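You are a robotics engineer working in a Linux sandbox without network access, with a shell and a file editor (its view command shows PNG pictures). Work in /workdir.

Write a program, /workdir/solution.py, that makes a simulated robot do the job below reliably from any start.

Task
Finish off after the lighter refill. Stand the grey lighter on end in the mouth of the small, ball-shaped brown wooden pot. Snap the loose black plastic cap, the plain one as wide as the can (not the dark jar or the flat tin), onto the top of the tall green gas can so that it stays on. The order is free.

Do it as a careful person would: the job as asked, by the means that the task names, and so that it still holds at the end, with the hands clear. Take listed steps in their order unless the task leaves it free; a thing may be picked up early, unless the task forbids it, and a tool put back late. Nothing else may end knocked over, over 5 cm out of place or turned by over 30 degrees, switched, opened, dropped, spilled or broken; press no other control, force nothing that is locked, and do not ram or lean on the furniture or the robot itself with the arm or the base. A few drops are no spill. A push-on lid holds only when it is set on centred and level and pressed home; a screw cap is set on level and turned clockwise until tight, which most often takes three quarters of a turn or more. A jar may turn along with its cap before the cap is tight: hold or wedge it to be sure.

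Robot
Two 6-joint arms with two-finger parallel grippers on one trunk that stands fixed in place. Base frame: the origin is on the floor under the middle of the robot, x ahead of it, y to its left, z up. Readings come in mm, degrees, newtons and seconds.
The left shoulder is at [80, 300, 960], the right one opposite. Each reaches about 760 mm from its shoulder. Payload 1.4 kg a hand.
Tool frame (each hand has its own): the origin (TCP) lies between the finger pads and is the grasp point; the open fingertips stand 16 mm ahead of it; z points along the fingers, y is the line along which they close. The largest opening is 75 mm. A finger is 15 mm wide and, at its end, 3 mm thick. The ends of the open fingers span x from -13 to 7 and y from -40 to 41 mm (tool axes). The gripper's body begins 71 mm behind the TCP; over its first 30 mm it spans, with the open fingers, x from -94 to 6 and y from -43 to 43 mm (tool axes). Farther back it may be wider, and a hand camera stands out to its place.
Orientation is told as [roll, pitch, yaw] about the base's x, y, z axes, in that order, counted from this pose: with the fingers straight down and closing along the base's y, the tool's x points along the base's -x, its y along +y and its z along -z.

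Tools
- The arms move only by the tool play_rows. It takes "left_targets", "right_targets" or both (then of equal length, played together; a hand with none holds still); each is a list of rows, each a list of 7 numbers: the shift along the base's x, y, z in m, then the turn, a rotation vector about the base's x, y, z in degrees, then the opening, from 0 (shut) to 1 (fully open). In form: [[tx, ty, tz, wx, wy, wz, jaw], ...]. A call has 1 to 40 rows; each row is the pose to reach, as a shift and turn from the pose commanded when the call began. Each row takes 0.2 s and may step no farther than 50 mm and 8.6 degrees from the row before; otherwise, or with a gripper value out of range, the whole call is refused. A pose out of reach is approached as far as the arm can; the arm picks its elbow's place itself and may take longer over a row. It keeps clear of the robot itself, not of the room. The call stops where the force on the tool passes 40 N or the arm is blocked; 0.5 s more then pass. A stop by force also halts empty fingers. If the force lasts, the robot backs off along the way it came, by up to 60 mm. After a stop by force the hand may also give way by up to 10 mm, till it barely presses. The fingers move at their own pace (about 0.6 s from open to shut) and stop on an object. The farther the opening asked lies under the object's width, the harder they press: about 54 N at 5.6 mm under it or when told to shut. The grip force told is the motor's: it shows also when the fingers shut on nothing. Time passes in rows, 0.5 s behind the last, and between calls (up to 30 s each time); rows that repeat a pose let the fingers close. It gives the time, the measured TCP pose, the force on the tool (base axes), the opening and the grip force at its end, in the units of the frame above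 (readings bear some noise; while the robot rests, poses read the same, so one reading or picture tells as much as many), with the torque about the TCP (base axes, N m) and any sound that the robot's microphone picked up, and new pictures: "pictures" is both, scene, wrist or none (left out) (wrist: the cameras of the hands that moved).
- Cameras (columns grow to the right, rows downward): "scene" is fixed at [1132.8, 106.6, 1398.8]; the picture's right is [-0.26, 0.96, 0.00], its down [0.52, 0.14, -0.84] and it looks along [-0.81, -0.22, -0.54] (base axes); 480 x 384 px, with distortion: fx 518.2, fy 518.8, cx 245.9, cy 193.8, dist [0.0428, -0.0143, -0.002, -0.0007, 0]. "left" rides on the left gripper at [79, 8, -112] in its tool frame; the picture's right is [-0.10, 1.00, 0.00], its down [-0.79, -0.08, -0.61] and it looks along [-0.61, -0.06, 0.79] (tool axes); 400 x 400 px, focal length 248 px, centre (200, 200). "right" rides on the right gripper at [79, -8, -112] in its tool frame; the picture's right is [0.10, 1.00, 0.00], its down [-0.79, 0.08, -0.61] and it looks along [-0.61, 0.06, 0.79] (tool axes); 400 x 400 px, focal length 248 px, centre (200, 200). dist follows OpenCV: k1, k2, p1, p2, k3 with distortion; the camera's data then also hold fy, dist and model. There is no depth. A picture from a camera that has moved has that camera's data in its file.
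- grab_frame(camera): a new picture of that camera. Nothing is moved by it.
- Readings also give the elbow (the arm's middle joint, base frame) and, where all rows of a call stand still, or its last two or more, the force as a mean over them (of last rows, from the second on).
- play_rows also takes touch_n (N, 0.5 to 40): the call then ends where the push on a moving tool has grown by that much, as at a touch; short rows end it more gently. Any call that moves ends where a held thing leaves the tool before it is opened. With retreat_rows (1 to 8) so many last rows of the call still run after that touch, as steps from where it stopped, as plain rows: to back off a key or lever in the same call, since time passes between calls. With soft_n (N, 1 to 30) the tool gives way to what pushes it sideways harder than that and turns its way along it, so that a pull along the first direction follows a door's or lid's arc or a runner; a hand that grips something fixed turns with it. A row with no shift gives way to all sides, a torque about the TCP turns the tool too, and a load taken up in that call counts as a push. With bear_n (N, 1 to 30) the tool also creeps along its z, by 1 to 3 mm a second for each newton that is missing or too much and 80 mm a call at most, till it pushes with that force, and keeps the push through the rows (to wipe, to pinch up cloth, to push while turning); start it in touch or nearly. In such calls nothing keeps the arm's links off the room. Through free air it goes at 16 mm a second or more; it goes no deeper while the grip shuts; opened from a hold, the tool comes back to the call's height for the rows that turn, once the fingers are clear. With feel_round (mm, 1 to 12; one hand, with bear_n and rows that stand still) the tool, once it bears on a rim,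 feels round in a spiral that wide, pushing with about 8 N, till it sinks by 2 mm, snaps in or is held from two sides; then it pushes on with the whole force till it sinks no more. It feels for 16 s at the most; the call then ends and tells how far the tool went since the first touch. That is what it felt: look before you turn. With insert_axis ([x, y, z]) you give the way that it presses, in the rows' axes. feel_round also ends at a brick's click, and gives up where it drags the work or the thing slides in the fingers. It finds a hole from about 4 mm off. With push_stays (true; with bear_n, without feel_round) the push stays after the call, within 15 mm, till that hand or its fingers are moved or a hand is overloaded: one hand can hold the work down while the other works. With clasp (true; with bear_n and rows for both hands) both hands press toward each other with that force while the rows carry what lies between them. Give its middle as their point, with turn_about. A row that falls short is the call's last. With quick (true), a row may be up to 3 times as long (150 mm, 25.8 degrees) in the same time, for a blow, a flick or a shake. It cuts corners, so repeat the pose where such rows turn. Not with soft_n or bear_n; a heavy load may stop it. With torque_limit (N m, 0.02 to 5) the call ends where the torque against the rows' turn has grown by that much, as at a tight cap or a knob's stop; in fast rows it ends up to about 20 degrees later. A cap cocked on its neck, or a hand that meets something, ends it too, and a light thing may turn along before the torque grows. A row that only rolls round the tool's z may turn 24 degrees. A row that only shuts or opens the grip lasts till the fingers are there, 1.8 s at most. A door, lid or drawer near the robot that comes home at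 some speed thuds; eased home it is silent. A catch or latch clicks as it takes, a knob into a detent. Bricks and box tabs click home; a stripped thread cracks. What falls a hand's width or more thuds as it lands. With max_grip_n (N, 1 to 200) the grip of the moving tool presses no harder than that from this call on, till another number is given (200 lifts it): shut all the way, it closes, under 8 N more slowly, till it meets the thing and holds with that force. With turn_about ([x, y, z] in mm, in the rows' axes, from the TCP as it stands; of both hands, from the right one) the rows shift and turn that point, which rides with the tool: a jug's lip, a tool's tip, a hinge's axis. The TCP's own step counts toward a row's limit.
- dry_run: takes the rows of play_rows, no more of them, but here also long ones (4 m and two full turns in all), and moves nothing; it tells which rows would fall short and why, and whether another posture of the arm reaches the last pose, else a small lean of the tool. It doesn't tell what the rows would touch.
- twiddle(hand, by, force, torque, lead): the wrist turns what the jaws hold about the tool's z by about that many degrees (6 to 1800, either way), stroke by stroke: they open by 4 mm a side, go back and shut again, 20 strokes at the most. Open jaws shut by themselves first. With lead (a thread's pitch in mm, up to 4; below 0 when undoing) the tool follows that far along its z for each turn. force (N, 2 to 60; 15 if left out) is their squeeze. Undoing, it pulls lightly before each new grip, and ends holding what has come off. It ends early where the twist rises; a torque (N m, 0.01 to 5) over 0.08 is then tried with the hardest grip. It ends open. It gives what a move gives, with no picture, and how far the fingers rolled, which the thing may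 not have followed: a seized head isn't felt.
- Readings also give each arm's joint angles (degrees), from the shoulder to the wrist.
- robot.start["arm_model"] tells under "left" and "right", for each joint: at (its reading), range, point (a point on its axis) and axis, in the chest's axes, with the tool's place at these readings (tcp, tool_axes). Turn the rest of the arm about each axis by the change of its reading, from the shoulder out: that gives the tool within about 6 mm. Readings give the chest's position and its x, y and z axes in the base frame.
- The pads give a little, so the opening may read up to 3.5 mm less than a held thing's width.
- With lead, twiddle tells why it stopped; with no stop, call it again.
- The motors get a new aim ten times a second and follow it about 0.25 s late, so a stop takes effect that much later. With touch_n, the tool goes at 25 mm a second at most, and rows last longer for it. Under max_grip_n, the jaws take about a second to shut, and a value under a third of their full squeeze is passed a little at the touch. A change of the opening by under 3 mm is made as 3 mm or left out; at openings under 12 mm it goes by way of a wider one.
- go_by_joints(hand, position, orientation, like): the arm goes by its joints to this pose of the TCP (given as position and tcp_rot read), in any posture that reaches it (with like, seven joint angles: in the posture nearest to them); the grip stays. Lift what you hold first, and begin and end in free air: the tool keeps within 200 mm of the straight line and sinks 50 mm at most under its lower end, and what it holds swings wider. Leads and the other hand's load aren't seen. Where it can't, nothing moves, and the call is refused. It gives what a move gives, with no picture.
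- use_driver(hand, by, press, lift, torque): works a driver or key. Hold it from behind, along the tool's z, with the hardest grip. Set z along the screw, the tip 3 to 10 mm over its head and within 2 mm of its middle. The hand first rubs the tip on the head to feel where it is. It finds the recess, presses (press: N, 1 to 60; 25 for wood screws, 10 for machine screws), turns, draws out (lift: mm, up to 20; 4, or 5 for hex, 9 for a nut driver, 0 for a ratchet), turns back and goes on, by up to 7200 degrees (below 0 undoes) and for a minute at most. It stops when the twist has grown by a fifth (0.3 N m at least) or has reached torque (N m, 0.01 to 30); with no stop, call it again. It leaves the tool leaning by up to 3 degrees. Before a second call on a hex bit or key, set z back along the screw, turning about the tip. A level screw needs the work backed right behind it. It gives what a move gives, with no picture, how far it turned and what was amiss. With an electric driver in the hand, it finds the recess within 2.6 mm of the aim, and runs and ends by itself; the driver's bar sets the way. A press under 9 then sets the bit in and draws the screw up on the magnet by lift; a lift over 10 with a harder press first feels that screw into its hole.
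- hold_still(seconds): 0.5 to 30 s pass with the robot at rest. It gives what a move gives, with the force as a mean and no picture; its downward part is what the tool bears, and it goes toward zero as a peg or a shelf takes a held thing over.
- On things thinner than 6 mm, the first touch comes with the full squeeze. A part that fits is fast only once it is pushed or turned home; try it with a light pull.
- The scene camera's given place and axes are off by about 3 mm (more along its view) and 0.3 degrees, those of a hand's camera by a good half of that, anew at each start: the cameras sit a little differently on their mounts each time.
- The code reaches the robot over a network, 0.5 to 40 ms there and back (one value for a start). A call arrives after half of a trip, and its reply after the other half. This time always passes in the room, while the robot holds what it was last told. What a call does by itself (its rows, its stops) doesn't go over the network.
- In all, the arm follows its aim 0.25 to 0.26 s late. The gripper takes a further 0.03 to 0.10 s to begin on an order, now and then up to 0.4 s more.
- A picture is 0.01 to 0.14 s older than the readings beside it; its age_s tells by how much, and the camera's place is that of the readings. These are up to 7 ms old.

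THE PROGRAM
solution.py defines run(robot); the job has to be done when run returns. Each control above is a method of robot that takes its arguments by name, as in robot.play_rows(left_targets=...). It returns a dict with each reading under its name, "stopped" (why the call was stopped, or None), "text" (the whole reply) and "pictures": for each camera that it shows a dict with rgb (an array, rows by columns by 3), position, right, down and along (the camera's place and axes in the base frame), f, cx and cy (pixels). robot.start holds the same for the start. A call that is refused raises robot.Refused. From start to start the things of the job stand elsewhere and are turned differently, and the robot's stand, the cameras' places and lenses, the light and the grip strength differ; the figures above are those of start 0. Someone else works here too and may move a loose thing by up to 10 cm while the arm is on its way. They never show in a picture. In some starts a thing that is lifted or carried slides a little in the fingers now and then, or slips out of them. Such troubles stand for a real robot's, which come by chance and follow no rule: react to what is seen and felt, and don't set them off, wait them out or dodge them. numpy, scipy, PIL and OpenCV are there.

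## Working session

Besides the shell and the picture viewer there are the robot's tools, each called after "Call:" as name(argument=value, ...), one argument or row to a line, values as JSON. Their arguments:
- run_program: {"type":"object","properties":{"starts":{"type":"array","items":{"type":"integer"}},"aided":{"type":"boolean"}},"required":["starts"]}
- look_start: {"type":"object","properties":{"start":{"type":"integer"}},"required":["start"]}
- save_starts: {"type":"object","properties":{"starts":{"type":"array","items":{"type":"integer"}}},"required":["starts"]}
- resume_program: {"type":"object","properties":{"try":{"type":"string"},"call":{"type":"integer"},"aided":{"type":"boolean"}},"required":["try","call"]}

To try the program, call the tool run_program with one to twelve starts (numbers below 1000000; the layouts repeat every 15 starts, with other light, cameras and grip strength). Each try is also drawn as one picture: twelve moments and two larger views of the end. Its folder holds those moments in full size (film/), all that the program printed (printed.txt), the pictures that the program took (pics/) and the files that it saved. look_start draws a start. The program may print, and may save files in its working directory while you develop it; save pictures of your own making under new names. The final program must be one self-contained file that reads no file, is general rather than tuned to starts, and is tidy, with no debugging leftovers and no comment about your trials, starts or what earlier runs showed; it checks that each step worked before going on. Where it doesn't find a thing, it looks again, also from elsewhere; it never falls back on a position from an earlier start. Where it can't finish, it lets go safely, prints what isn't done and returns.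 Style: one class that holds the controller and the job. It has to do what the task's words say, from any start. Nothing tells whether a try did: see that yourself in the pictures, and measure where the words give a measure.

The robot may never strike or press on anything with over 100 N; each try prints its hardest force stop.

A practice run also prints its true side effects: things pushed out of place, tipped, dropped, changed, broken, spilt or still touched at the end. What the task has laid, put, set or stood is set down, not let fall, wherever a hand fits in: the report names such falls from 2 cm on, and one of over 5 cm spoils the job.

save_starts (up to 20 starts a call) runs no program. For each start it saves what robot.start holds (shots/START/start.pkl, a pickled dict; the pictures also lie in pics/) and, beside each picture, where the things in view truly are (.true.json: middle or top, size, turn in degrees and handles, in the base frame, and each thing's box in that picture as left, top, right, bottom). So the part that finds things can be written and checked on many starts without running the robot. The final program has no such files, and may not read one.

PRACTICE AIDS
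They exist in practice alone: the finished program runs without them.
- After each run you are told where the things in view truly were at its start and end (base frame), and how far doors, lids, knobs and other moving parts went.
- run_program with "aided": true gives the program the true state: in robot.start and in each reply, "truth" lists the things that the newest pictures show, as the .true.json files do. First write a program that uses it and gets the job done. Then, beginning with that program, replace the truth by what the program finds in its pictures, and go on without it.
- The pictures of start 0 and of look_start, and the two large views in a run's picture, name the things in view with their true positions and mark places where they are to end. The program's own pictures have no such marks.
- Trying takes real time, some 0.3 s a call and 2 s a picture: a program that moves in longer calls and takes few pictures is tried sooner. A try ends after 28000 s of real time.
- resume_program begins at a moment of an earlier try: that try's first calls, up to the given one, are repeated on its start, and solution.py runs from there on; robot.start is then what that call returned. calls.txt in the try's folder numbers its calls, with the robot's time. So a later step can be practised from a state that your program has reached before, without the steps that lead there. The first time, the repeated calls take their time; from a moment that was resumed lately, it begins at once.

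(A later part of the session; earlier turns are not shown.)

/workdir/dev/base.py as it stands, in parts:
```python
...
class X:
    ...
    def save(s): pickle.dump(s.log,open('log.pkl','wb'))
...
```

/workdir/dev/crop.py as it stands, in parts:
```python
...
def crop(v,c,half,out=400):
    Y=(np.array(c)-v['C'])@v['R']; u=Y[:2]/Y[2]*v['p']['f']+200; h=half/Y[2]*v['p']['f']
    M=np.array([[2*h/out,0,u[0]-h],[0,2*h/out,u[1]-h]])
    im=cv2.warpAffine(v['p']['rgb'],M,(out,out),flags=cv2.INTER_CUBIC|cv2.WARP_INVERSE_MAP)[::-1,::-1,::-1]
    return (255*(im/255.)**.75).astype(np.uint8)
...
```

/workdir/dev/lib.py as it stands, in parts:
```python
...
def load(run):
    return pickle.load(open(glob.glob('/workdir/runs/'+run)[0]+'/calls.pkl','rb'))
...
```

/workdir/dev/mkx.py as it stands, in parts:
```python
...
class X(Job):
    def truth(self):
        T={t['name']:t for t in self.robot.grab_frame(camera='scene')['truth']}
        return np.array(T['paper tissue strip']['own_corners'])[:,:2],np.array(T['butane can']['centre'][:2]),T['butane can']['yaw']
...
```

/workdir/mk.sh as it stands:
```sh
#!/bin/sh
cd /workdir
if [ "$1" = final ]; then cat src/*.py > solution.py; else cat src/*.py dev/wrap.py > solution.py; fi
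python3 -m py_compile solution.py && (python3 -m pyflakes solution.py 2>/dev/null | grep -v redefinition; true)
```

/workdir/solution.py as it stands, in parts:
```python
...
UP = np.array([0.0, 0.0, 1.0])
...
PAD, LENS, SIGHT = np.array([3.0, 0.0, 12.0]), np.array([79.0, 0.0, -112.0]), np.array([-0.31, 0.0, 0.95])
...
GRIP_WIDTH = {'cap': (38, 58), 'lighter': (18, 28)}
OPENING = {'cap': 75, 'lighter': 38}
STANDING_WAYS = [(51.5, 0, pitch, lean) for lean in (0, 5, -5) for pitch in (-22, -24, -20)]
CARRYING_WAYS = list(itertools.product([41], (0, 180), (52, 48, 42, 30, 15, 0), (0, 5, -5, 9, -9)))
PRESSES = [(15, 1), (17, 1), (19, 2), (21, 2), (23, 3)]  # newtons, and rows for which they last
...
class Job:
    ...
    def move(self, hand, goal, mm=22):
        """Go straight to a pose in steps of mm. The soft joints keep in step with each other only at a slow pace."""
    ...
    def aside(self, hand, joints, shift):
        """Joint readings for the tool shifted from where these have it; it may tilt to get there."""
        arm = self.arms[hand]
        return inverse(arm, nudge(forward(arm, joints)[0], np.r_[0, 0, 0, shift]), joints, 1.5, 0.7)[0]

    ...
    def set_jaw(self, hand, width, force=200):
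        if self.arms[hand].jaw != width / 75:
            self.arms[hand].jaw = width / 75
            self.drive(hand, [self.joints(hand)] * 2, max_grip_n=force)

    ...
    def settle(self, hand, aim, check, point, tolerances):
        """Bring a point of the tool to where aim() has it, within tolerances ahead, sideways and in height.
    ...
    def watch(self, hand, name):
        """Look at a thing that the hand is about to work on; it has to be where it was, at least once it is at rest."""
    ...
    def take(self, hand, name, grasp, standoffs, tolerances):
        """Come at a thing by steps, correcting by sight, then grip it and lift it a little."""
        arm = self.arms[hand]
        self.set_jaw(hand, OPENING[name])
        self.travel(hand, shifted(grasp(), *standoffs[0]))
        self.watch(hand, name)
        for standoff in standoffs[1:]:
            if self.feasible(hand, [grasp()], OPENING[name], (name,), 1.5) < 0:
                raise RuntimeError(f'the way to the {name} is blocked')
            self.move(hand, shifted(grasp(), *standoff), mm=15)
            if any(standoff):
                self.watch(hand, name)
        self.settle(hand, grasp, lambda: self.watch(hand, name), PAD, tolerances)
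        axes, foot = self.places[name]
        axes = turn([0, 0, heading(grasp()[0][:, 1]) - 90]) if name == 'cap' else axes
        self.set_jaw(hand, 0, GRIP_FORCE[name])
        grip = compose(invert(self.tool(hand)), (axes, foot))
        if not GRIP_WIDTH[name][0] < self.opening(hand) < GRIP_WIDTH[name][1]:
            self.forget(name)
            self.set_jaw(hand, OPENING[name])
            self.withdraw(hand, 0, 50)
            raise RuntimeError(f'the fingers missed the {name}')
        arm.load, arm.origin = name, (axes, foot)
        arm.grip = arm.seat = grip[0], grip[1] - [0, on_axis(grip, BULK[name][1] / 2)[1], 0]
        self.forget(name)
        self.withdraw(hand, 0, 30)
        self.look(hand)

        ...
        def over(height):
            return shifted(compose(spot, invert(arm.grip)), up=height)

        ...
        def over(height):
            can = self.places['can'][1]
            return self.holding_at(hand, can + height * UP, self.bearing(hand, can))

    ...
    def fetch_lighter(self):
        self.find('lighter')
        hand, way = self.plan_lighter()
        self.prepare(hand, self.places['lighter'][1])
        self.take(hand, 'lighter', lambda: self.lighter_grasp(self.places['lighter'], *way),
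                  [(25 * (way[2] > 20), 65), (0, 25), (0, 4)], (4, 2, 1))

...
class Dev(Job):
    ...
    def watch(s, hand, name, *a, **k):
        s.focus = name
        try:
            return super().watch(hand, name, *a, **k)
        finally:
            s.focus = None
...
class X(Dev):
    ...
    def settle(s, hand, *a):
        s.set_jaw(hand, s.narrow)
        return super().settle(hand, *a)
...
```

View /workdir/v/a.png

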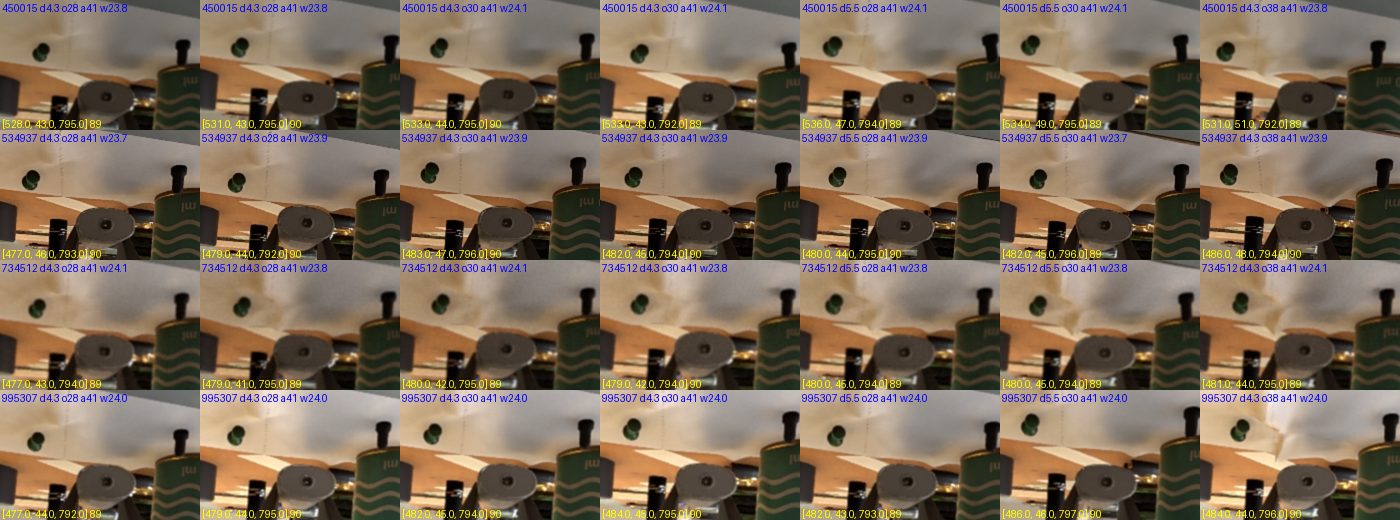

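```bash
cd /workdir && cat dev/ed.py | head -20; python3 - <<'E'
import glob
def sub(a,b):
    hit=[f for f in glob.glob('src/*.py') if a in open(f).read()]
    assert len(hit)==1 and open(hit[0]).read().count(a)==1,(a,hit)
    s=open(hit[0]).read(); open(hit[0],'w').write(s.replace(a,b))
sub("OPENING = {'cap': 75, 'lighter': 38}\n","OPENING = {'cap': 75, 'lighter': 38}\nLAST_OPENING = {'cap': 75, 'lighter': 28}  # low fingers that close from afar would gather up paper under the thing\n")
sub("        self.settle(hand, grasp, lambda: self.watch(hand, name), PAD, tolerances)\n","        self.set_jaw(hand, LAST_OPENING[name])\n        self.settle(hand, grasp, lambda: self.watch(hand, name), PAD, tolerances)\n")
sub("itertools.product([41],","itertools.product([37],")
sub("(0, 25), (0, 4)], (4, 2, 1))","(0, 25), (0, 5)], (4, 2, 1))")
E
./mk.sh && cd dev && OMP_NUM_THREADS=1 timeout 550 python3 mock.py 15 1 2>&1 | tail -20; cd ..; ./mk.sh; tail -3 solution.py
```

```text
V='/workdir/src/2_vision.py'; J='/workdir/src/4_job.py'; A='/workdir/src/3_arm.py'; W='/workdir/dev/wrap.py'; H='/workdir/src/1_head.py'
def sub(f,a,b,n=1):
    s=open(f).read(); assert a in s,(f,a); open(f,'w').write(s.replace(a,b) if n==0 else s.replace(a,b,n))
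def method(name,new,f=J,indent='    '):
    """replace a def by new text"""
    import re
    s=open(f).read(); m=re.search(r'^%sdef %s\(.*?(?=^\n(%s(def |#|@)|\n|\S)|\Z)'%(indent,name,indent),s,re.S|re.M); assert m,name
    open(f,'w').write(s[:m.start()]+new.lstrip('\n')+s[m.end()+(0 if new.strip() else 1):])

        open('log.txt', 'w').write('\n'.join(_LOG) + '\n')
        _pk.dump(dict(start=robot.start, calls=rob.calls, moves=job.moves), open('calls.pkl', 'wb'))
        _pk.dump(job.shots, open('shots.pkl', 'wb'))
```

```bash
cd /workdir && cp -r src keep/src_046
```

```text
(no output)
```

Call:
run_program(
  starts=[450015,882178,734512,534937,995307,776843],
)

```text
start 450015: the program ran to its end; ended at 158 s after 93 calls; force stops 0; side effects: none; picture: runs/046_start450015/film.png
truly, at the start (base frame, mm): pocket lighter middle [528.0, 45.0, 768.0], turned -85.0 degrees; small wooden pot middle [569.0, -249.0, 784.0], turned 132.0 degrees; butane can middle [549.0, 113.0, 857.0], turned -75.0 degrees; square file middle [483.0, 267.0, 763.0], turned -65.0 degrees; mechanical pencil middle [549.0, 219.0, 764.0], turned -48.0 degrees; steel micro spatula middle [515.0, 155.0, 762.0], turned 6.0 degrees; stubby screwdriver middle [612.0, 221.0, 770.0], turned 14.0 degrees; ballpoint pen middle [616.0, 215.0, 765.0], turned -94.0 degrees; thick filling nozzle middle [500.0, 78.0, 767.0], turned 0.0 degrees; clipper lever middle [654.0, 291.0, 767.0], turned to -0.0 degrees (shut 0.0, open 360.0); nail clipper middle [655.0, 293.0, 765.0], turned -109.0 degrees; chewing gum pack middle [667.0, 234.0, 764.0], turned -39.0 degrees; paper tissue strip middle [530.0, 26.0, 761.0], its own corners [[477.0, -143.0, 760.0],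 [573.0, -143.0, 760.0], [595.0, 195.0, 771.0], [491.0, 179.0, 763.0]], 100% lying open; splitter socket middle [615.0, 95.0, 765.0], turned 88.0 degrees; splitter plug middle [679.0, 174.0, 765.0], turned 34.0 degrees; smoked box lid middle [732.0, 311.0, 863.0], turned to -0.0 degrees (shut 0.0, open 110.0)
truly, at the end (base frame, mm): pocket lighter middle [572.0, -249.0, 804.0], turned -81.0 degrees; small wooden pot middle [569.0, -249.0, 784.0], turned 132.0 degrees; butane can middle [546.0, 113.0, 857.0], turned -78.0 degrees; square file middle [483.0, 267.0, 763.0], turned -65.0 degrees; can cap middle [546.0, 114.0, 959.0], turned 6.0 degrees; mechanical pencil middle [549.0, 219.0, 764.0], turned -48.0 degrees; stubby screwdriver middle [612.0, 221.0, 770.0], turned 14.0 degrees; ballpoint pen middle [616.0, 215.0, 765.0], turned -94.0 degrees; paper tissue strip middle [530.0, 27.0, 763.0], its own corners [[479.0, -139.0, 760.0], [574.0, -138.0, 760.0], [596.0, 183.0, 767.0], [492.0, 176.0, 771.0]], 99% lying open; splitter socket middle [602.0, 97.0, 765.0], turned 82.0 degrees; splitter lead middle [630.0, 142.0, 764.0]; clipper lever middle [654.0, 291.0, 767.0], turned to -0.0 degrees (shut 0.0, open 360.0); nail clipper middle [655.0, 293.0, 765.0], turned -109.0 degrees; push pin middle [539.0, 8.0, 765.0], turned 78.0 degrees; splitter socket middle [615.0, 95.0, 765.0], turned 88.0 degrees; splitter lead middle [638.0, 138.0, 764.0]
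truly, parts that move: clipper lever turns from 0 (shut) to 360 (open) degrees: -0 at the start, -0 to -0 on the way, -0 at the end; smoked box lid turns from 0 (shut) to 110 (open) degrees: -0 at the start, -0 to -0 on the way, -0 at the end; gas lever slides from 0 (shut) to 3 (open) mm: -0 at the start, -0 to -0 on the way, -0 at the end; torch button slides from 0 (shut) to 2 (open) mm: -0 at the start, -0 to -0 on the way, -0 at the end; spark wheel turns from 0 (shut) to 360 (open) degrees: 0 at the start, 0 to 0 on the way, 0 at the end; valve stem slides from 0 (shut) to 2 (open) mm: -0 at the start, -0 to -0 on the way, -0 at the end
t 158.1 calls 93 pics 38 cpu 19

start 882178: the program ran to its end; ended at 160 s after 95 calls; force stops 0; side effects: none; picture: runs/046_start882178/film.png
truly, at the start (base frame, mm): pocket lighter middle [528.0, 95.0, 768.0], turned -85.0 degrees; small wooden pot middle [636.0, -224.0, 784.0], turned 173.0 degrees; butane can middle [549.0, 163.0, 857.0], turned -75.0 degrees; square file middle [483.0, 317.0, 763.0], turned -65.0 degrees; steel micro spatula middle [515.0, 205.0, 762.0], turned 6.0 degrees; mechanical pencil middle [549.0, 269.0, 764.0], turned -48.0 degrees; stubby screwdriver middle [612.0, 271.0, 770.0], turned 14.0 degrees; thick filling nozzle middle [500.0, 128.0, 767.0], turned 0.0 degrees; ballpoint pen middle [616.0, 265.0, 765.0], turned -94.0 degrees; splitter lead middle [630.0, 192.0, 764.0]; paper tissue strip middle [530.0, 76.0, 761.0], its own corners [[477.0, -93.0, 760.0], [573.0, -93.0, 760.0], [595.0, 245.0, 771.0], [491.0, 229.0, 763.0]], 100% lying open; splitter socket middle [602.0, 147.0, 765.0], turned 82.0 degrees; clipper lever middle [654.0, 341.0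, 767.0], turned to -0.0 degrees (shut 0.0, open 360.0); nail clipper middle [655.0, 343.0, 765.0], turned -109.0 degrees; splitter lead middle [638.0, 188.0, 764.0]; splitter socket middle [615.0, 145.0, 765.0], turned 88.0 degrees
truly, at the end (base frame, mm): pocket lighter middle [638.0, -225.0, 804.0], turned -79.0 degrees; small wooden pot middle [636.0, -224.0, 784.0], turned 173.0 degrees; butane can middle [549.0, 163.0, 857.0], turned -75.0 degrees; can cap middle [549.0, 163.0, 959.0], turned 12.0 degrees; square file middle [483.0, 317.0, 763.0], turned -65.0 degrees; steel micro spatula middle [515.0, 205.0, 762.0], turned 6.0 degrees; thick filling nozzle middle [500.0, 129.0, 767.0], turned -1.0 degrees; mechanical pencil middle [549.0, 269.0, 764.0], turned -48.0 degrees; spark wheel middle [639.0, -227.0, 843.0], turned to 0.0 degrees (shut 0.0, open 360.0); stubby screwdriver middle [612.0, 271.0, 770.0], turned 14.0 degrees; paper tissue strip middle [529.0, 77.0, 762.0], its own corners [[474.0, -90.0, 760.0], [569.0, -92.0, 760.0], [595.0, 245.0, 771.0], [491.0, 230.0, 763.0]], 100% lying open; ballpoint pen middle [616.0, 265.0, 765.0], turned -94.0 degrees; push pin middle [538.0, 56.0, 765.0], turned 71.0 degrees; splitter socket middle [602.0, 147.0, 765.0], turned 82.0 degrees; splitter lead middle [630.0, 192.0, 764.0]; splitter socket middle [615.0, 145.0, 765.0], turned 88.0 degrees
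truly, parts that move: clipper lever turns from 0 (shut) to 360 (open) degrees: -0 at the start, -0 to -0 on the way, -0 at the end; gas lever slides from 0 (shut) to 3 (open) mm: -0 at the start, -0 to -0 on the way, -0 at the end; spark wheel turns from 0 (shut) to 360 (open) degrees: 0 at the start, 0 to 0 on the way, 0 at the end; valve stem slides from 0 (shut) to 2 (open) mm: -0 at the start, -0 to -0 on the way, -0 at the end
t 160.0 calls 95 pics 39 cpu 19

start 734512: the program ran to its end; ended at 163 s after 94 calls; force stops 0; side effects: none; picture: runs/046_start734512/film.png
truly, at the start (base frame, mm): pocket lighter middle [478.0, 45.0, 768.0], turned -85.0 degrees; small wooden pot middle [647.0, -277.0, 784.0], turned -46.0 degrees; butane can middle [499.0, 113.0, 857.0], turned -75.0 degrees; square file middle [433.0, 267.0, 763.0], turned -65.0 degrees; mechanical pencil middle [499.0, 219.0, 764.0], turned -48.0 degrees; steel micro spatula middle [465.0, 155.0, 762.0], turned 6.0 degrees; stubby screwdriver middle [562.0, 221.0, 770.0], turned 14.0 degrees; ballpoint pen middle [566.0, 215.0, 765.0], turned -94.0 degrees; clipper lever middle [604.0, 291.0, 767.0], turned to -0.0 degrees (shut 0.0, open 360.0); nail clipper middle [605.0, 293.0, 765.0], turned -109.0 degrees; thick filling nozzle middle [450.0, 78.0, 767.0], turned 0.0 degrees; brass spacer middle [618.0, 331.0, 764.0], turned 16.0 degrees; chewing gum pack middle [617.0, 234.0, 764.0], turned -39.0 degrees; splitter lead middle [580.0, 142.0, 764.0]; splitter lead middle [588.0, 138.0, 764.0]; splitter socket middle [552.0, 97.0, 765.0], turned 82.0 degrees
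truly, at the end (base frame, mm): pocket lighter middle [646.0, -276.0, 804.0], turned -83.0 degrees; small wooden pot middle [647.0, -277.0, 784.0], turned -46.0 degrees; butane can middle [502.0, 111.0, 857.0], turned -90.0 degrees; can cap middle [503.0, 111.0, 959.0], turned -4.0 degrees; square file middle [433.0, 267.0, 763.0], turned -65.0 degrees; stubby screwdriver middle [562.0, 221.0, 770.0], turned 14.0 degrees; ballpoint pen middle [566.0, 215.0, 765.0], turned -94.0 degrees; clipper lever middle [604.0, 291.0, 767.0], turned to -0.0 degrees (shut 0.0, open 360.0); paper tissue strip middle [479.0, 26.0, 764.0], its own corners [[424.0, -138.0, 760.0], [519.0, -139.0, 760.0], [558.0, 165.0, 769.0], [456.0, 180.0, 776.0]], 98% lying open; splitter lead middle [580.0, 142.0, 764.0]; splitter socket middle [552.0, 97.0, 765.0], turned 82.0 degrees; nail clipper middle [605.0, 293.0, 765.0], turned -109.0 degrees; splitter lead middle [588.0, 138.0, 764.0]; chewing gum pack middle [617.0, 234.0, 764.0], turned -39.0 degrees; splitter socket middle [565.0, 95.0, 765.0], turned 88.0 degrees; thin gold ring middle [583.0, 118.0, 762.0], turned 19.0 degrees
truly, parts that move: clipper lever turns from 0 (shut) to 360 (open) degrees: -0 at the start, -0 to -0 on the way, -0 at the end; valve stem slides from 0 (shut) to 2 (open) mm: -0 at the start, -0 to -0 on the way, -0 at the end; gas lever slides from 0 (shut) to 3 (open) mm: -0 at the start, -0 to -0 on the way, -0 at the end; spark wheel turns from 0 (shut) to 360 (open) degrees: 0 at the start, 0 to 0 on the way, 0 at the end; torch button slides from 0 (shut) to 2 (open) mm: -0 at the start, -0 to -0 on the way, -0 at the end
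t 162.5 calls 94 pics 38 cpu 19

start 534937: the program ran to its end; ended at 158 s after 98 calls; force stops 0; side effects: none; picture: runs/046_start534937/film.png
truly, at the start (base frame, mm): pocket lighter middle [478.0, 45.0, 768.0], turned -85.0 degrees; small wooden pot middle [647.0, -277.0, 784.0], turned -46.0 degrees; butane can middle [499.0, 113.0, 857.0], turned -75.0 degrees; square file middle [433.0, 267.0, 763.0], turned -65.0 degrees; mechanical pencil middle [499.0, 219.0, 764.0], turned -48.0 degrees; steel micro spatula middle [465.0, 155.0, 762.0], turned 6.0 degrees; stubby screwdriver middle [562.0, 221.0, 770.0], turned 14.0 degrees; ballpoint pen middle [566.0, 215.0, 765.0], turned -94.0 degrees; clipper lever middle [604.0, 291.0, 767.0], turned to -0.0 degrees (shut 0.0, open 360.0); nail clipper middle [605.0, 293.0, 765.0], turned -109.0 degrees; brass spacer middle [618.0, 331.0, 764.0], turned 16.0 degrees; thick filling nozzle middle [450.0, 78.0, 767.0], turned 0.0 degrees; chewing gum pack middle [617.0, 234.0, 764.0], turned -39.0 degrees; splitter lead middle [580.0, 142.0, 764.0]; splitter lead middle [588.0, 138.0, 764.0]; splitter socket middle [552.0, 97.0, 765.0], turned 82.0 degrees
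truly, at the end (base frame, mm): pocket lighter middle [648.0, -276.0, 804.0], turned -84.0 degrees; small wooden pot middle [647.0, -277.0, 784.0], turned -46.0 degrees; butane can middle [497.0, 114.0, 857.0], turned -73.0 degrees; can cap middle [497.0, 114.0, 959.0], turned 10.0 degrees; square file middle [433.0, 267.0, 763.0], turned -65.0 degrees; mechanical pencil middle [499.0, 219.0, 764.0], turned -48.0 degrees; stubby screwdriver middle [562.0, 221.0, 770.0], turned 14.0 degrees; thick filling nozzle middle [466.0, 80.0, 764.0], turned 148.0 degrees; ballpoint pen middle [566.0, 215.0, 765.0], turned -94.0 degrees; clipper lever middle [604.0, 291.0, 767.0], turned to -0.0 degrees (shut 0.0, open 360.0); spark wheel middle [648.0, -278.0, 843.0], turned to 0.0 degrees (shut 0.0, open 360.0); nail clipper middle [605.0, 293.0, 765.0], turned -109.0 degrees; splitter lead middle [580.0, 142.0, 764.0]; splitter socket middle [552.0, 97.0, 765.0], turned 82.0 degrees; paper tissue strip middle [482.0, 24.0, 763.0], its own corners [[426.0, -142.0, 760.0], [521.0, -144.0, 760.0], [550.0, 189.0, 772.0], [447.0, 173.0, 778.0]], 100% lying open; splitter lead middle [588.0, 138.0, 764.0]
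truly, parts that move: clipper lever turns from 0 (shut) to 360 (open) degrees: -0 at the start, -0 to -0 on the way, -0 at the end; gas lever slides from 0 (shut) to 3 (open) mm: -0 at the start, -0 to -0 on the way, -0 at the end; spark wheel turns from 0 (shut) to 360 (open) degrees: 0 at the start, 0 to 0 on the way, 0 at the end; valve stem slides from 0 (shut) to 2 (open) mm: -0 at the start, -0 to -0 on the way, -0 at the end; torch button slides from 0 (shut) to 2 (open) mm: -0 at the start, -0 to -0 on the way, -0 at the end
t 158.4 calls 98 pics 40 cpu 19

start 995307: the program ran to its end; ended at 159 s after 105 calls; force stops 0; side effects: none; picture: runs/046_start995307/film.png
truly, at the start (base frame, mm): pocket lighter middle [478.0, 45.0, 768.0], turned -85.0 degrees; small wooden pot middle [710.0, -154.0, 784.0], turned 13.0 degrees; butane can middle [499.0, 113.0, 857.0], turned -75.0 degrees; square file middle [433.0, 267.0, 763.0], turned -65.0 degrees; mechanical pencil middle [499.0, 219.0, 764.0], turned -48.0 degrees; steel micro spatula middle [465.0, 155.0, 762.0], turned 6.0 degrees; stubby screwdriver middle [562.0, 221.0, 770.0], turned 14.0 degrees; ballpoint pen middle [566.0, 215.0, 765.0], turned -94.0 degrees; clipper lever middle [604.0, 291.0, 767.0], turned to -0.0 degrees (shut 0.0, open 360.0); nail clipper middle [605.0, 293.0, 765.0], turned -109.0 degrees; brass spacer middle [618.0, 331.0, 764.0], turned 16.0 degrees; thick filling nozzle middle [450.0, 78.0, 767.0], turned 0.0 degrees; chewing gum pack middle [617.0, 234.0, 764.0], turned -39.0 degrees; splitter lead middle [580.0, 142.0, 764.0]; splitter lead middle [588.0, 138.0, 764.0]; splitter socket middle [552.0, 97.0, 765.0], turned 82.0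 degrees
truly, at the end (base frame, mm): pocket lighter middle [711.0, -153.0, 804.0], turned -74.0 degrees; small wooden pot middle [710.0, -154.0, 784.0], turned 13.0 degrees; butane can middle [500.0, 112.0, 857.0], turned -75.0 degrees; can cap middle [500.0, 112.0, 959.0], turned 16.0 degrees; square file middle [433.0, 267.0, 763.0], turned -65.0 degrees; mechanical pencil middle [499.0, 219.0, 764.0], turned -48.0 degrees; stubby screwdriver middle [562.0, 221.0, 770.0], turned 14.0 degrees; ballpoint pen middle [566.0, 215.0, 765.0], turned -94.0 degrees; clipper lever middle [604.0, 291.0, 767.0], turned to -0.0 degrees (shut 0.0, open 360.0); splitter lead middle [580.0, 142.0, 764.0]; splitter socket middle [552.0, 97.0, 765.0], turned 82.0 degrees; nail clipper middle [605.0, 293.0, 765.0], turned -109.0 degrees; paper tissue strip middle [480.0, 26.0, 761.0], its own corners [[426.0, -143.0, 760.0], [521.0, -143.0, 760.0], [546.0, 195.0, 771.0], [441.0, 180.0, 763.0]], 100% lying open; splitter lead middle [588.0, 138.0, 764.0]; chewing gum pack middle [617.0, 234.0, 764.0], turned -39.0 degrees; splitter socket middle [565.0, 95.0, 765.0], turned 88.0 degrees
truly, parts that move: clipper lever turns from 0 (shut) to 360 (open) degrees: -0 at the start, -0 to -0 on the way, -0 at the end; gas lever slides from 0 (shut) to 3 (open) mm: -0 at the start, -0 to -0 on the way, -0 at the end; valve stem slides from 0 (shut) to 2 (open) mm: -0 at the start, -0 to -0 on the way, -0 at the end; torch button slides from 0 (shut) to 2 (open) mm: -0 at the start, -0 to -0 on the way, -0 at the end; upper ear cup turns from 0 (shut) to 60 (open) degrees: -0 at the start, -0 to -0 on the way, -0 at the end
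t 158.8 calls 105 pics 44 cpu 20

start 776843: the program ran to its end; ended at 161 s after 99 calls; force stops 0; side effects: none; picture: runs/046_start776843/film.png
truly, at the start (base frame, mm): pocket lighter middle [478.0, 45.0, 768.0], turned -85.0 degrees; small wooden pot middle [653.0, -243.0, 784.0], turned -151.0 degrees; butane can middle [499.0, 113.0, 857.0], turned -75.0 degrees; square file middle [433.0, 267.0, 763.0], turned -65.0 degrees; mechanical pencil middle [499.0, 219.0, 764.0], turned -48.0 degrees; steel micro spatula middle [465.0, 155.0, 762.0], turned 6.0 degrees; stubby screwdriver middle [562.0, 221.0, 770.0], turned 14.0 degrees; ballpoint pen middle [566.0, 215.0, 765.0], turned -94.0 degrees; clipper lever middle [604.0, 291.0, 767.0], turned to -0.0 degrees (shut 0.0, open 360.0); nail clipper middle [605.0, 293.0, 765.0], turned -109.0 degrees; brass spacer middle [618.0, 331.0, 764.0], turned 16.0 degrees; thick filling nozzle middle [450.0, 78.0, 767.0], turned 0.0 degrees; chewing gum pack middle [617.0, 234.0, 764.0], turned -39.0 degrees; splitter lead middle [580.0, 142.0, 764.0]; splitter lead middle [588.0, 138.0, 764.0]; splitter socket middle [552.0, 97.0, 765.0], turned 82.0 degrees
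truly, at the end (base frame, mm): pocket lighter middle [652.0, -244.0, 804.0], turned -83.0 degrees; small wooden pot middle [653.0, -243.0, 784.0], turned -151.0 degrees; butane can middle [496.0, 113.0, 857.0], turned -86.0 degrees; can cap middle [497.0, 113.0, 959.0], turned -1.0 degrees; square file middle [433.0, 267.0, 763.0], turned -65.0 degrees; mechanical pencil middle [499.0, 219.0, 764.0], turned -48.0 degrees; thick filling nozzle middle [450.0, 89.0, 767.0], turned -8.0 degrees; stubby screwdriver middle [562.0, 221.0, 770.0], turned 14.0 degrees; ballpoint pen middle [566.0, 215.0, 765.0], turned -94.0 degrees; paper tissue strip middle [473.0, 32.0, 764.0], its own corners [[402.0, -125.0, 759.0], [497.0, -134.0, 760.0], [566.0, 158.0, 760.0], [467.0, 188.0, 774.0]], 97% lying open; clipper lever middle [604.0, 291.0, 767.0], turned to -0.0 degrees (shut 0.0, open 360.0); splitter lead middle [580.0, 142.0, 764.0]; splitter socket middle [552.0, 97.0, 765.0], turned 82.0 degrees; nail clipper middle [605.0, 293.0, 765.0], turned -109.0 degrees; spark wheel middle [652.0, -246.0, 843.0], turned to 0.0 degrees (shut 0.0, open 360.0); splitter lead middle [588.0, 138.0, 764.0]
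truly, parts that move: clipper lever turns from 0 (shut) to 360 (open) degrees: -0 at the start, -0 to -0 on the way, -0 at the end; gas lever slides from 0 (shut) to 3 (open) mm: -0 at the start, -0 to -0 on the way, -0 at the end; spark wheel turns from 0 (shut) to 360 (open) degrees: 0 at the start, 0 to 0 on the way, 0 at the end; valve stem slides from 0 (shut) to 2 (open) mm: -0 at the start, -0 to -0 on the way, -0 at the end; torch button slides from 0 (shut) to 2 (open) mm: -0 at the start, -0 to -0 on the way, -0 at the end
t 161.2 calls 99 pics 41 cpu 19
```

```bash
cd /workdir && python3 dev/lift.py 2 046; python3 dev/gp.py 046 | cut -c1-120
```

```text
6
046_start734512           depth 3.6 along 38.6 pitch 142.5 w 23.8 close [0.9 0.1 0.1] tw [0.2, 4.2, -0.4, 3.0, -0.3, -7.
046_start450015           depth 3.8 along 37.3 pitch 142.3 w 23.8 close [0.5 1.3 0.7] tw [0.6, 0.4, -0.8, 2.4, 0.4, -4.7
046_start882178           depth 4.8 along 37.7 pitch 138.2 w 23.8 close [-0.1  0.3  0.2] tw [-1.5, 7.3, 1.4, -0.6, 0.1, 
046_start776843           depth 5.0 along 35.6 pitch 141.4 w 23.8 close [ 0.1  0.  -0.1] tw [-0.1, -1.1, -0.1, 0.6, -0.2
046_start995307           depth 5.2 along 36.4 pitch 142.2 w 24.0 close [ 0.1  0.3 -0.1] tw [-0.1, -0.4, -0.4, 4.0, -0.5
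046_start534937           depth 5.2 along 39.0 pitch 142.3 w 23.9 close [-0.3  0.4 -0.2] tw [-0.1, 3.8, 0.4, 3.6, -0.9, 
```

View /workdir/v/a.png

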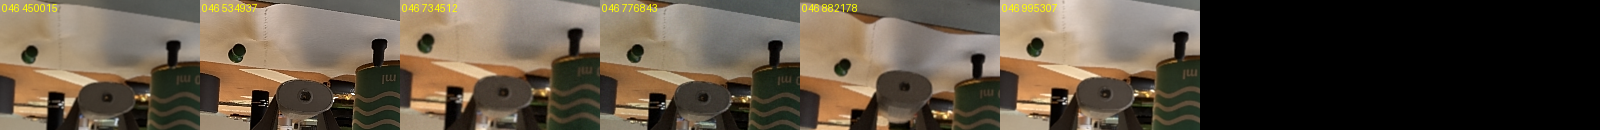

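```bash
cd /workdir
cat dev/tp.py | head -40; python3 dev/tp.py 046 | cut -c1-200; grep -n "== press_cap" -A40 runs/046_start776843/log.txt | cut -c1-190 | tail -26
```

```text
from lib import *
import os,re
R=[]
for a in sorted(os.listdir('/workdir/runs')):
    if a[:3] not in sys.argv[1:]: continue
    L=load(a); i=next((i for i,(n,k,o) in enumerate(L['calls']) if k.get('quick')),None)
    if i is None or 'left_targets' not in L['calls'][i][1]: continue
    pre=[o for n,k,o in L['calls'][:i] if n!='grab_frame'][-1]; post=L['calls'][i][2]
    fr=frames(L); sc=[f[2]['rgb'].astype(float) for f in fr if f[1]=='scene']
    log=open(f'/workdir/runs/{a}/log.txt').read()
    at=[(int(m.group(1)),np.array(eval(m.group(2)))) for m in re.finditer(r'\[(\d+) \w+\] \w+ can ok .* at (\[.*?\])',log)]
    b=[p for n,p in at if n<=i][-1]
    # tissue change between the first and last scene pictures
    v=make_view([f[2] for f in fr if f[1]=='scene'][0]); g=np.stack(np.meshgrid(np.arange(-40,45,3.),np.arange(20,75,3.)),2).reshape(-1,2)
    px=project(v,np.c_[g+b[:2],np.full(len(g),763)])[0]
    A,B=[np.log(sample(cv2.GaussianBlur(s.astype(np.float32),(0,0),1),px).mean(1)+5) for s in (sc[0],sc[-1])]
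    d=(A-B); rows=np.array(L['calls'][i][1]['left_targets'])
    R.append((round(float(np.percentile(abs(d-np.median(d)),90)),3),a[4:],b[:2].round().tolist(),pre['left_force'],pre['left_joint angles'][3],pre['left_tcp_rot'][1],(np.array(post['left_position'])-pre['left_position']).round(1).tolist()))
for r in sorted(R): print(*r)
0.029 start882178 [542.0, 162.0] [4.7, -1.2, 1.1] 48.4 -29.0 [0.1, 0.1, 11.2]
0.103 start995307 [498.0, 113.0] [6.4, -3.3, 1.9] 56.5 -27.7 [-1.0, 2.4, 7.3]
0.118 start534937 [500.0, 112.0] [4.5, -1.4, 1.8] 56.2 -25.4 [-3.6, 1.0, 4.5]
0.31 start734512 [502.0, 116.0] [2.7, -1.2, 0.2] 55.3 -24.8 [-0.7, 3.8, 6.2]
0.496 start776843 [499.0, 116.0] [5.7, -2.7, 3.4] 48.3 -22.6 [0.2, -1.1, 9.8]
0.856 start450015 [541.0, 109.0] [6.0, -2.9, 1.9] 51.1 -32.2 [-0.9, 0.9, 9.4]
141:== press_cap []
142-== find ['can']
143-#87 t=141.9 play_rows left n=17  [471.0, 123.3, 1023.5] [-2.0, -23.8, -19.8] w 75.0 F [-5.5, 1.8, -2.9]   | miss [-0.4, 1.9, -1.5]
144-== check_cap
145-   [88 left] track can ok merit 0.81 m 0.81 sh 0.91 sur 1.0 tw [-2.4, 1.7, -3.0] at [499.0, 115.3, 869.0]
146-   ONCAN True merit 0.76
147-#89 t=144.1 play_rows left n=3 {'max_grip_n': 200} [471.0, 123.1, 1023.6] [-1.9, -23.5, -19.8] w 0.0 F [-5.1, 2.4, -3.2]   | miss [0.2, -0.1, -0.1]
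148-#90 t=146.8 play_rows left n=11  [497.6, 108.2, 1017.6] [-2.3, -23.3, -20.2] w 0.0 F [-6.4, 3.4, -3.7]   | miss [0.2, -2.3, 0.2]
149-   [91 left] track can ok merit 0.80 m 0.80 sh 0.77 sur 1.1 tw [-1.0, -1.9, -3.4] at [498.8, 115.6, 869.0]
150-#92 t=149.8 play_rows left n=10  [497.5, 110.2, 1003.2] [-2.5, -22.6, -20.0] w 0.0 F [5.7, -2.7, 3.4]   | miss [0.6, 1.5, -2.1]
151-== settle ['left']
152-   [93 left] track can ok merit 0.80 m 0.80 sh 0.77 sur 1.2 tw [1.0, 1.5, -2.2] at [498.8, 115.7, 869.0]
153-#94 t=151.8 play_rows left n=5 {'quick': True} [497.7, 109.1, 1013.0] [-2.9, -22.6, -20.0] w 0.0 F [-4.1, 1.9, -2.4]  snap | miss [0.4, -1.4, -2.4]
154-#95 t=154.9 play_rows left n=13  [468.4, 121.1, 1027.2] [-2.5, -23.9, -20.2] w 0.0 F [6.2, -1.4, 3.0]   | miss [-1.6, -0.7, 2.5]
155-#96 t=156.5 play_rows left n=3 {'max_grip_n': 200} [468.3, 121.3, 1028.3] [-2.2, -24.0, -20.2] w 75.0 F [0.2, -0.2, -1.5]   | miss [-0.3, -0.1, 0.8]
156-== check_cap
157-   [97 left] track can ok merit 0.78 m 0.78 sh 0.90 sur 1.6 tw [-2.9, -2.5, -4.0] at [498.8, 115.7, 869.0]
158-   ONCAN True merit 0.77
159-#98 t=161.2 play_rows left n=18  [341.0, 256.0, 965.7] [-1.8, -9.8, 2.5] w 75.0 F [3.5, -0.9, 1.4]   | miss [-0.9, 2.5, 3.7]
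160-   [99 scene] track can ok merit 0.79 m 0.79 sh 1.00 sur 1.0 tw [0.1, -0.1, 1.0] at [498.5, 116.1, 869.0]
161-   [99 scene] track pot ok merit 0.84 m 0.84 sh 1.00 sur 0.5 tw [-7.3, -3.2, -9.2] at [654.4, -238.9, 785.0]
```

```bash
cd /workdir && python3 - <<'E'
import pickle,glob
from PIL import Image, ImageDraw
im=Image.new('RGB',(1500,660))
for j,r in enumerate(['776843','734512','534937']):
    S=[s for s in pickle.load(open(f'runs/046_start{r}/shots.pkl','rb')) if s[1]=='left']
    for i,s in enumerate([S[-6],S[-5],S[-4],S[-2],S[-1]]):
        p=Image.fromarray(s[2]).crop((50,0,350,220)); ImageDraw.Draw(p).text((2,2),f'{r} call {s[0]}',fill='cyan'); im.paste(p,(300*i,220*j))
im.save('v/a.png')
E
```

```text
(no output)
```

View /workdir/v/a.png

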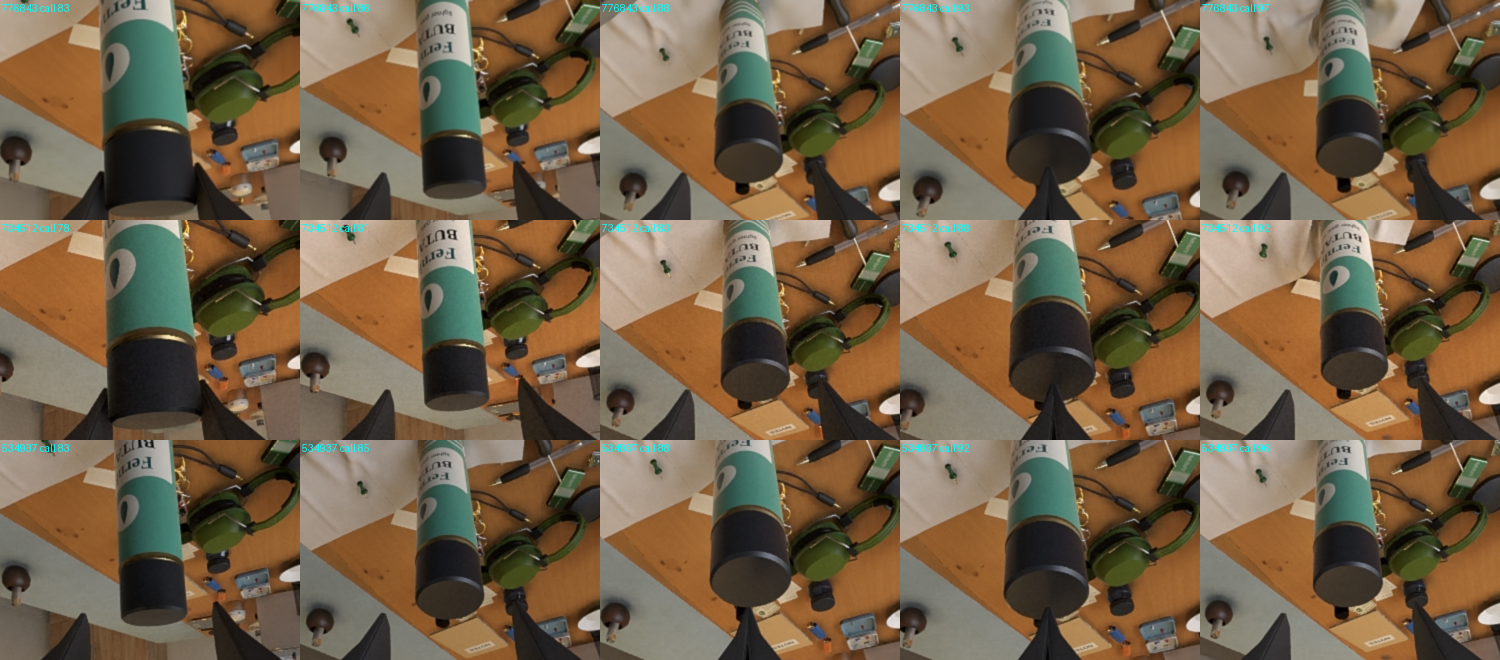

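```bash
cd /workdir; cat dev/mkx.py
```

```text
"""mkx.py "{name:(gap,[forces])}" n : aided repeated-tap experiment (cap only)"""
import sys,glob
open('/workdir/solution.py','w').write(''.join(open(f).read() for f in sorted(glob.glob('/workdir/src/*.py')))+f'\nVARIANTS={sys.argv[1]}\nCOUNT={sys.argv[2]}\n'+'''
class X(Job):
    def truth(self):
        T={t['name']:t for t in self.robot.grab_frame(camera='scene')['truth']}
        return np.array(T['paper tissue strip']['own_corners'])[:,:2],np.array(T['butane can']['centre'][:2]),T['butane can']['yaw']
    def press_cap(self):
        can, top, hand = self.places['can'][1], CAP_SEAT + CAP_HEIGHT, 'left'
        pitch = self.pitches_over_can(hand, range(16, 62, 3), (top + 1, top + 26), 0)[0]
        axes, tip = attitude(self.bearing(hand, can), pitch), np.array([5.0, 0.0, 16.0])
        over=lambda h:(axes, self.places['can'][1] + (top + h) * UP - axes @ tip)
        check=lambda:self.watch(hand,'can')
        self.travel(hand, shifted(over(25), 30), TABLE + 240); self.check_cap(hand); self.set_jaw(hand, 0); self.move(hand, over(18), mm=12)
        names=list(VARIANTS); k0=int(abs(self.robot.start['pictures']['scene']['position'][0]*10)); a=self.truth(); out=[]
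        try:
            for k in range(COUNT):
                name=names[(k+k0)%len(names)]; gap,forces=VARIANTS[name]; was=self.snapped
                self.assume('can',self.places['can'],4); check(); self.move(hand, over(5), mm=6); self.settle(hand, lambda: over(5), check, tip, (2.5, 2, 2.5))
                clear=self.joints(hand)
                if gap<5: self.move(hand, over(gap), mm=2)
                joints, here = self.joints(hand), self.tool(hand)
                jacobian = forward(self.arms[hand], joints)[1]
                sink = np.degrees(jacobian[5] + np.radians(np.cross(jacobian[:3].T, here[0] @ tip))[:, 2]) / 1000
                self.drive(hand, [joints - np.degrees(sink * f / STIFFNESS) for f in forces] + [clear, self.aside(hand, clear, 12 * UP)], quick=True)
                self.robot.hold_still(seconds=1); b=self.truth()
                out.append(f'{name}{"" if was else "!" if self.snapped else "?"} {np.linalg.norm(a[0]-b[0],axis=1).max():.0f}/{np.linalg.norm(a[1]-b[1]):.0f}/{abs(b[2]-a[2]):.0f}'); a=b
        except Exception as e: out.append(repr(e))
        print('; '.join(out)); self.snapped=True
    def run(self):
        self.observe('scene', ['can', 'pot', 'cap', 'torch']); self.persist(self.advance_cap)
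def run(robot): X(robot).run()
''')
```

```bash
cd /workdir && python3 - <<'E'
s=open('dev/mkx.py').read()
s=s.replace("gap,forces=VARIANTS[name]","gap,forces,up=VARIANTS[name]")
s=s.replace("self.move(hand, over(5), mm=6); self.settle(hand, lambda: over(5), check, tip, (2.5, 2, 2.5))","self.move(hand, over(max(gap,5)), mm=6); self.settle(hand, lambda: over(max(gap,5)), check, tip, (2.5, 2, 2.5))")
s=s.replace("+ [clear, self.aside(hand, clear, 12 * UP)], quick=True)","+ ([self.aside(hand, clear, up * UP)] if up else [clear, self.aside(hand, clear, 12 * UP)]), quick=True)")
s=s.replace("name=names[(k+k0)%len(names)];","name=names[(k+k0)%len(names)] if self.snapped else names[1+(k+k0)%(len(names)-1)];")
s=s.replace("for k in range(COUNT):\n","for k in range(COUNT):\n              try:\n").replace("a=b\n","a=b\n              except RuntimeError as e: out.append(name+' '+str(e)[:70]); a=self.truth(); self.move(hand, over(15), mm=8)\n")
open('dev/mkx.py','w').write(s)
E
python3 dev/mkx.py "dict(A=(5,[6,15],0),E=(5,[7],25),G=(12,[8],20))" 21 && python3 -m py_compile solution.py && echo ok
```

```text
ok
```

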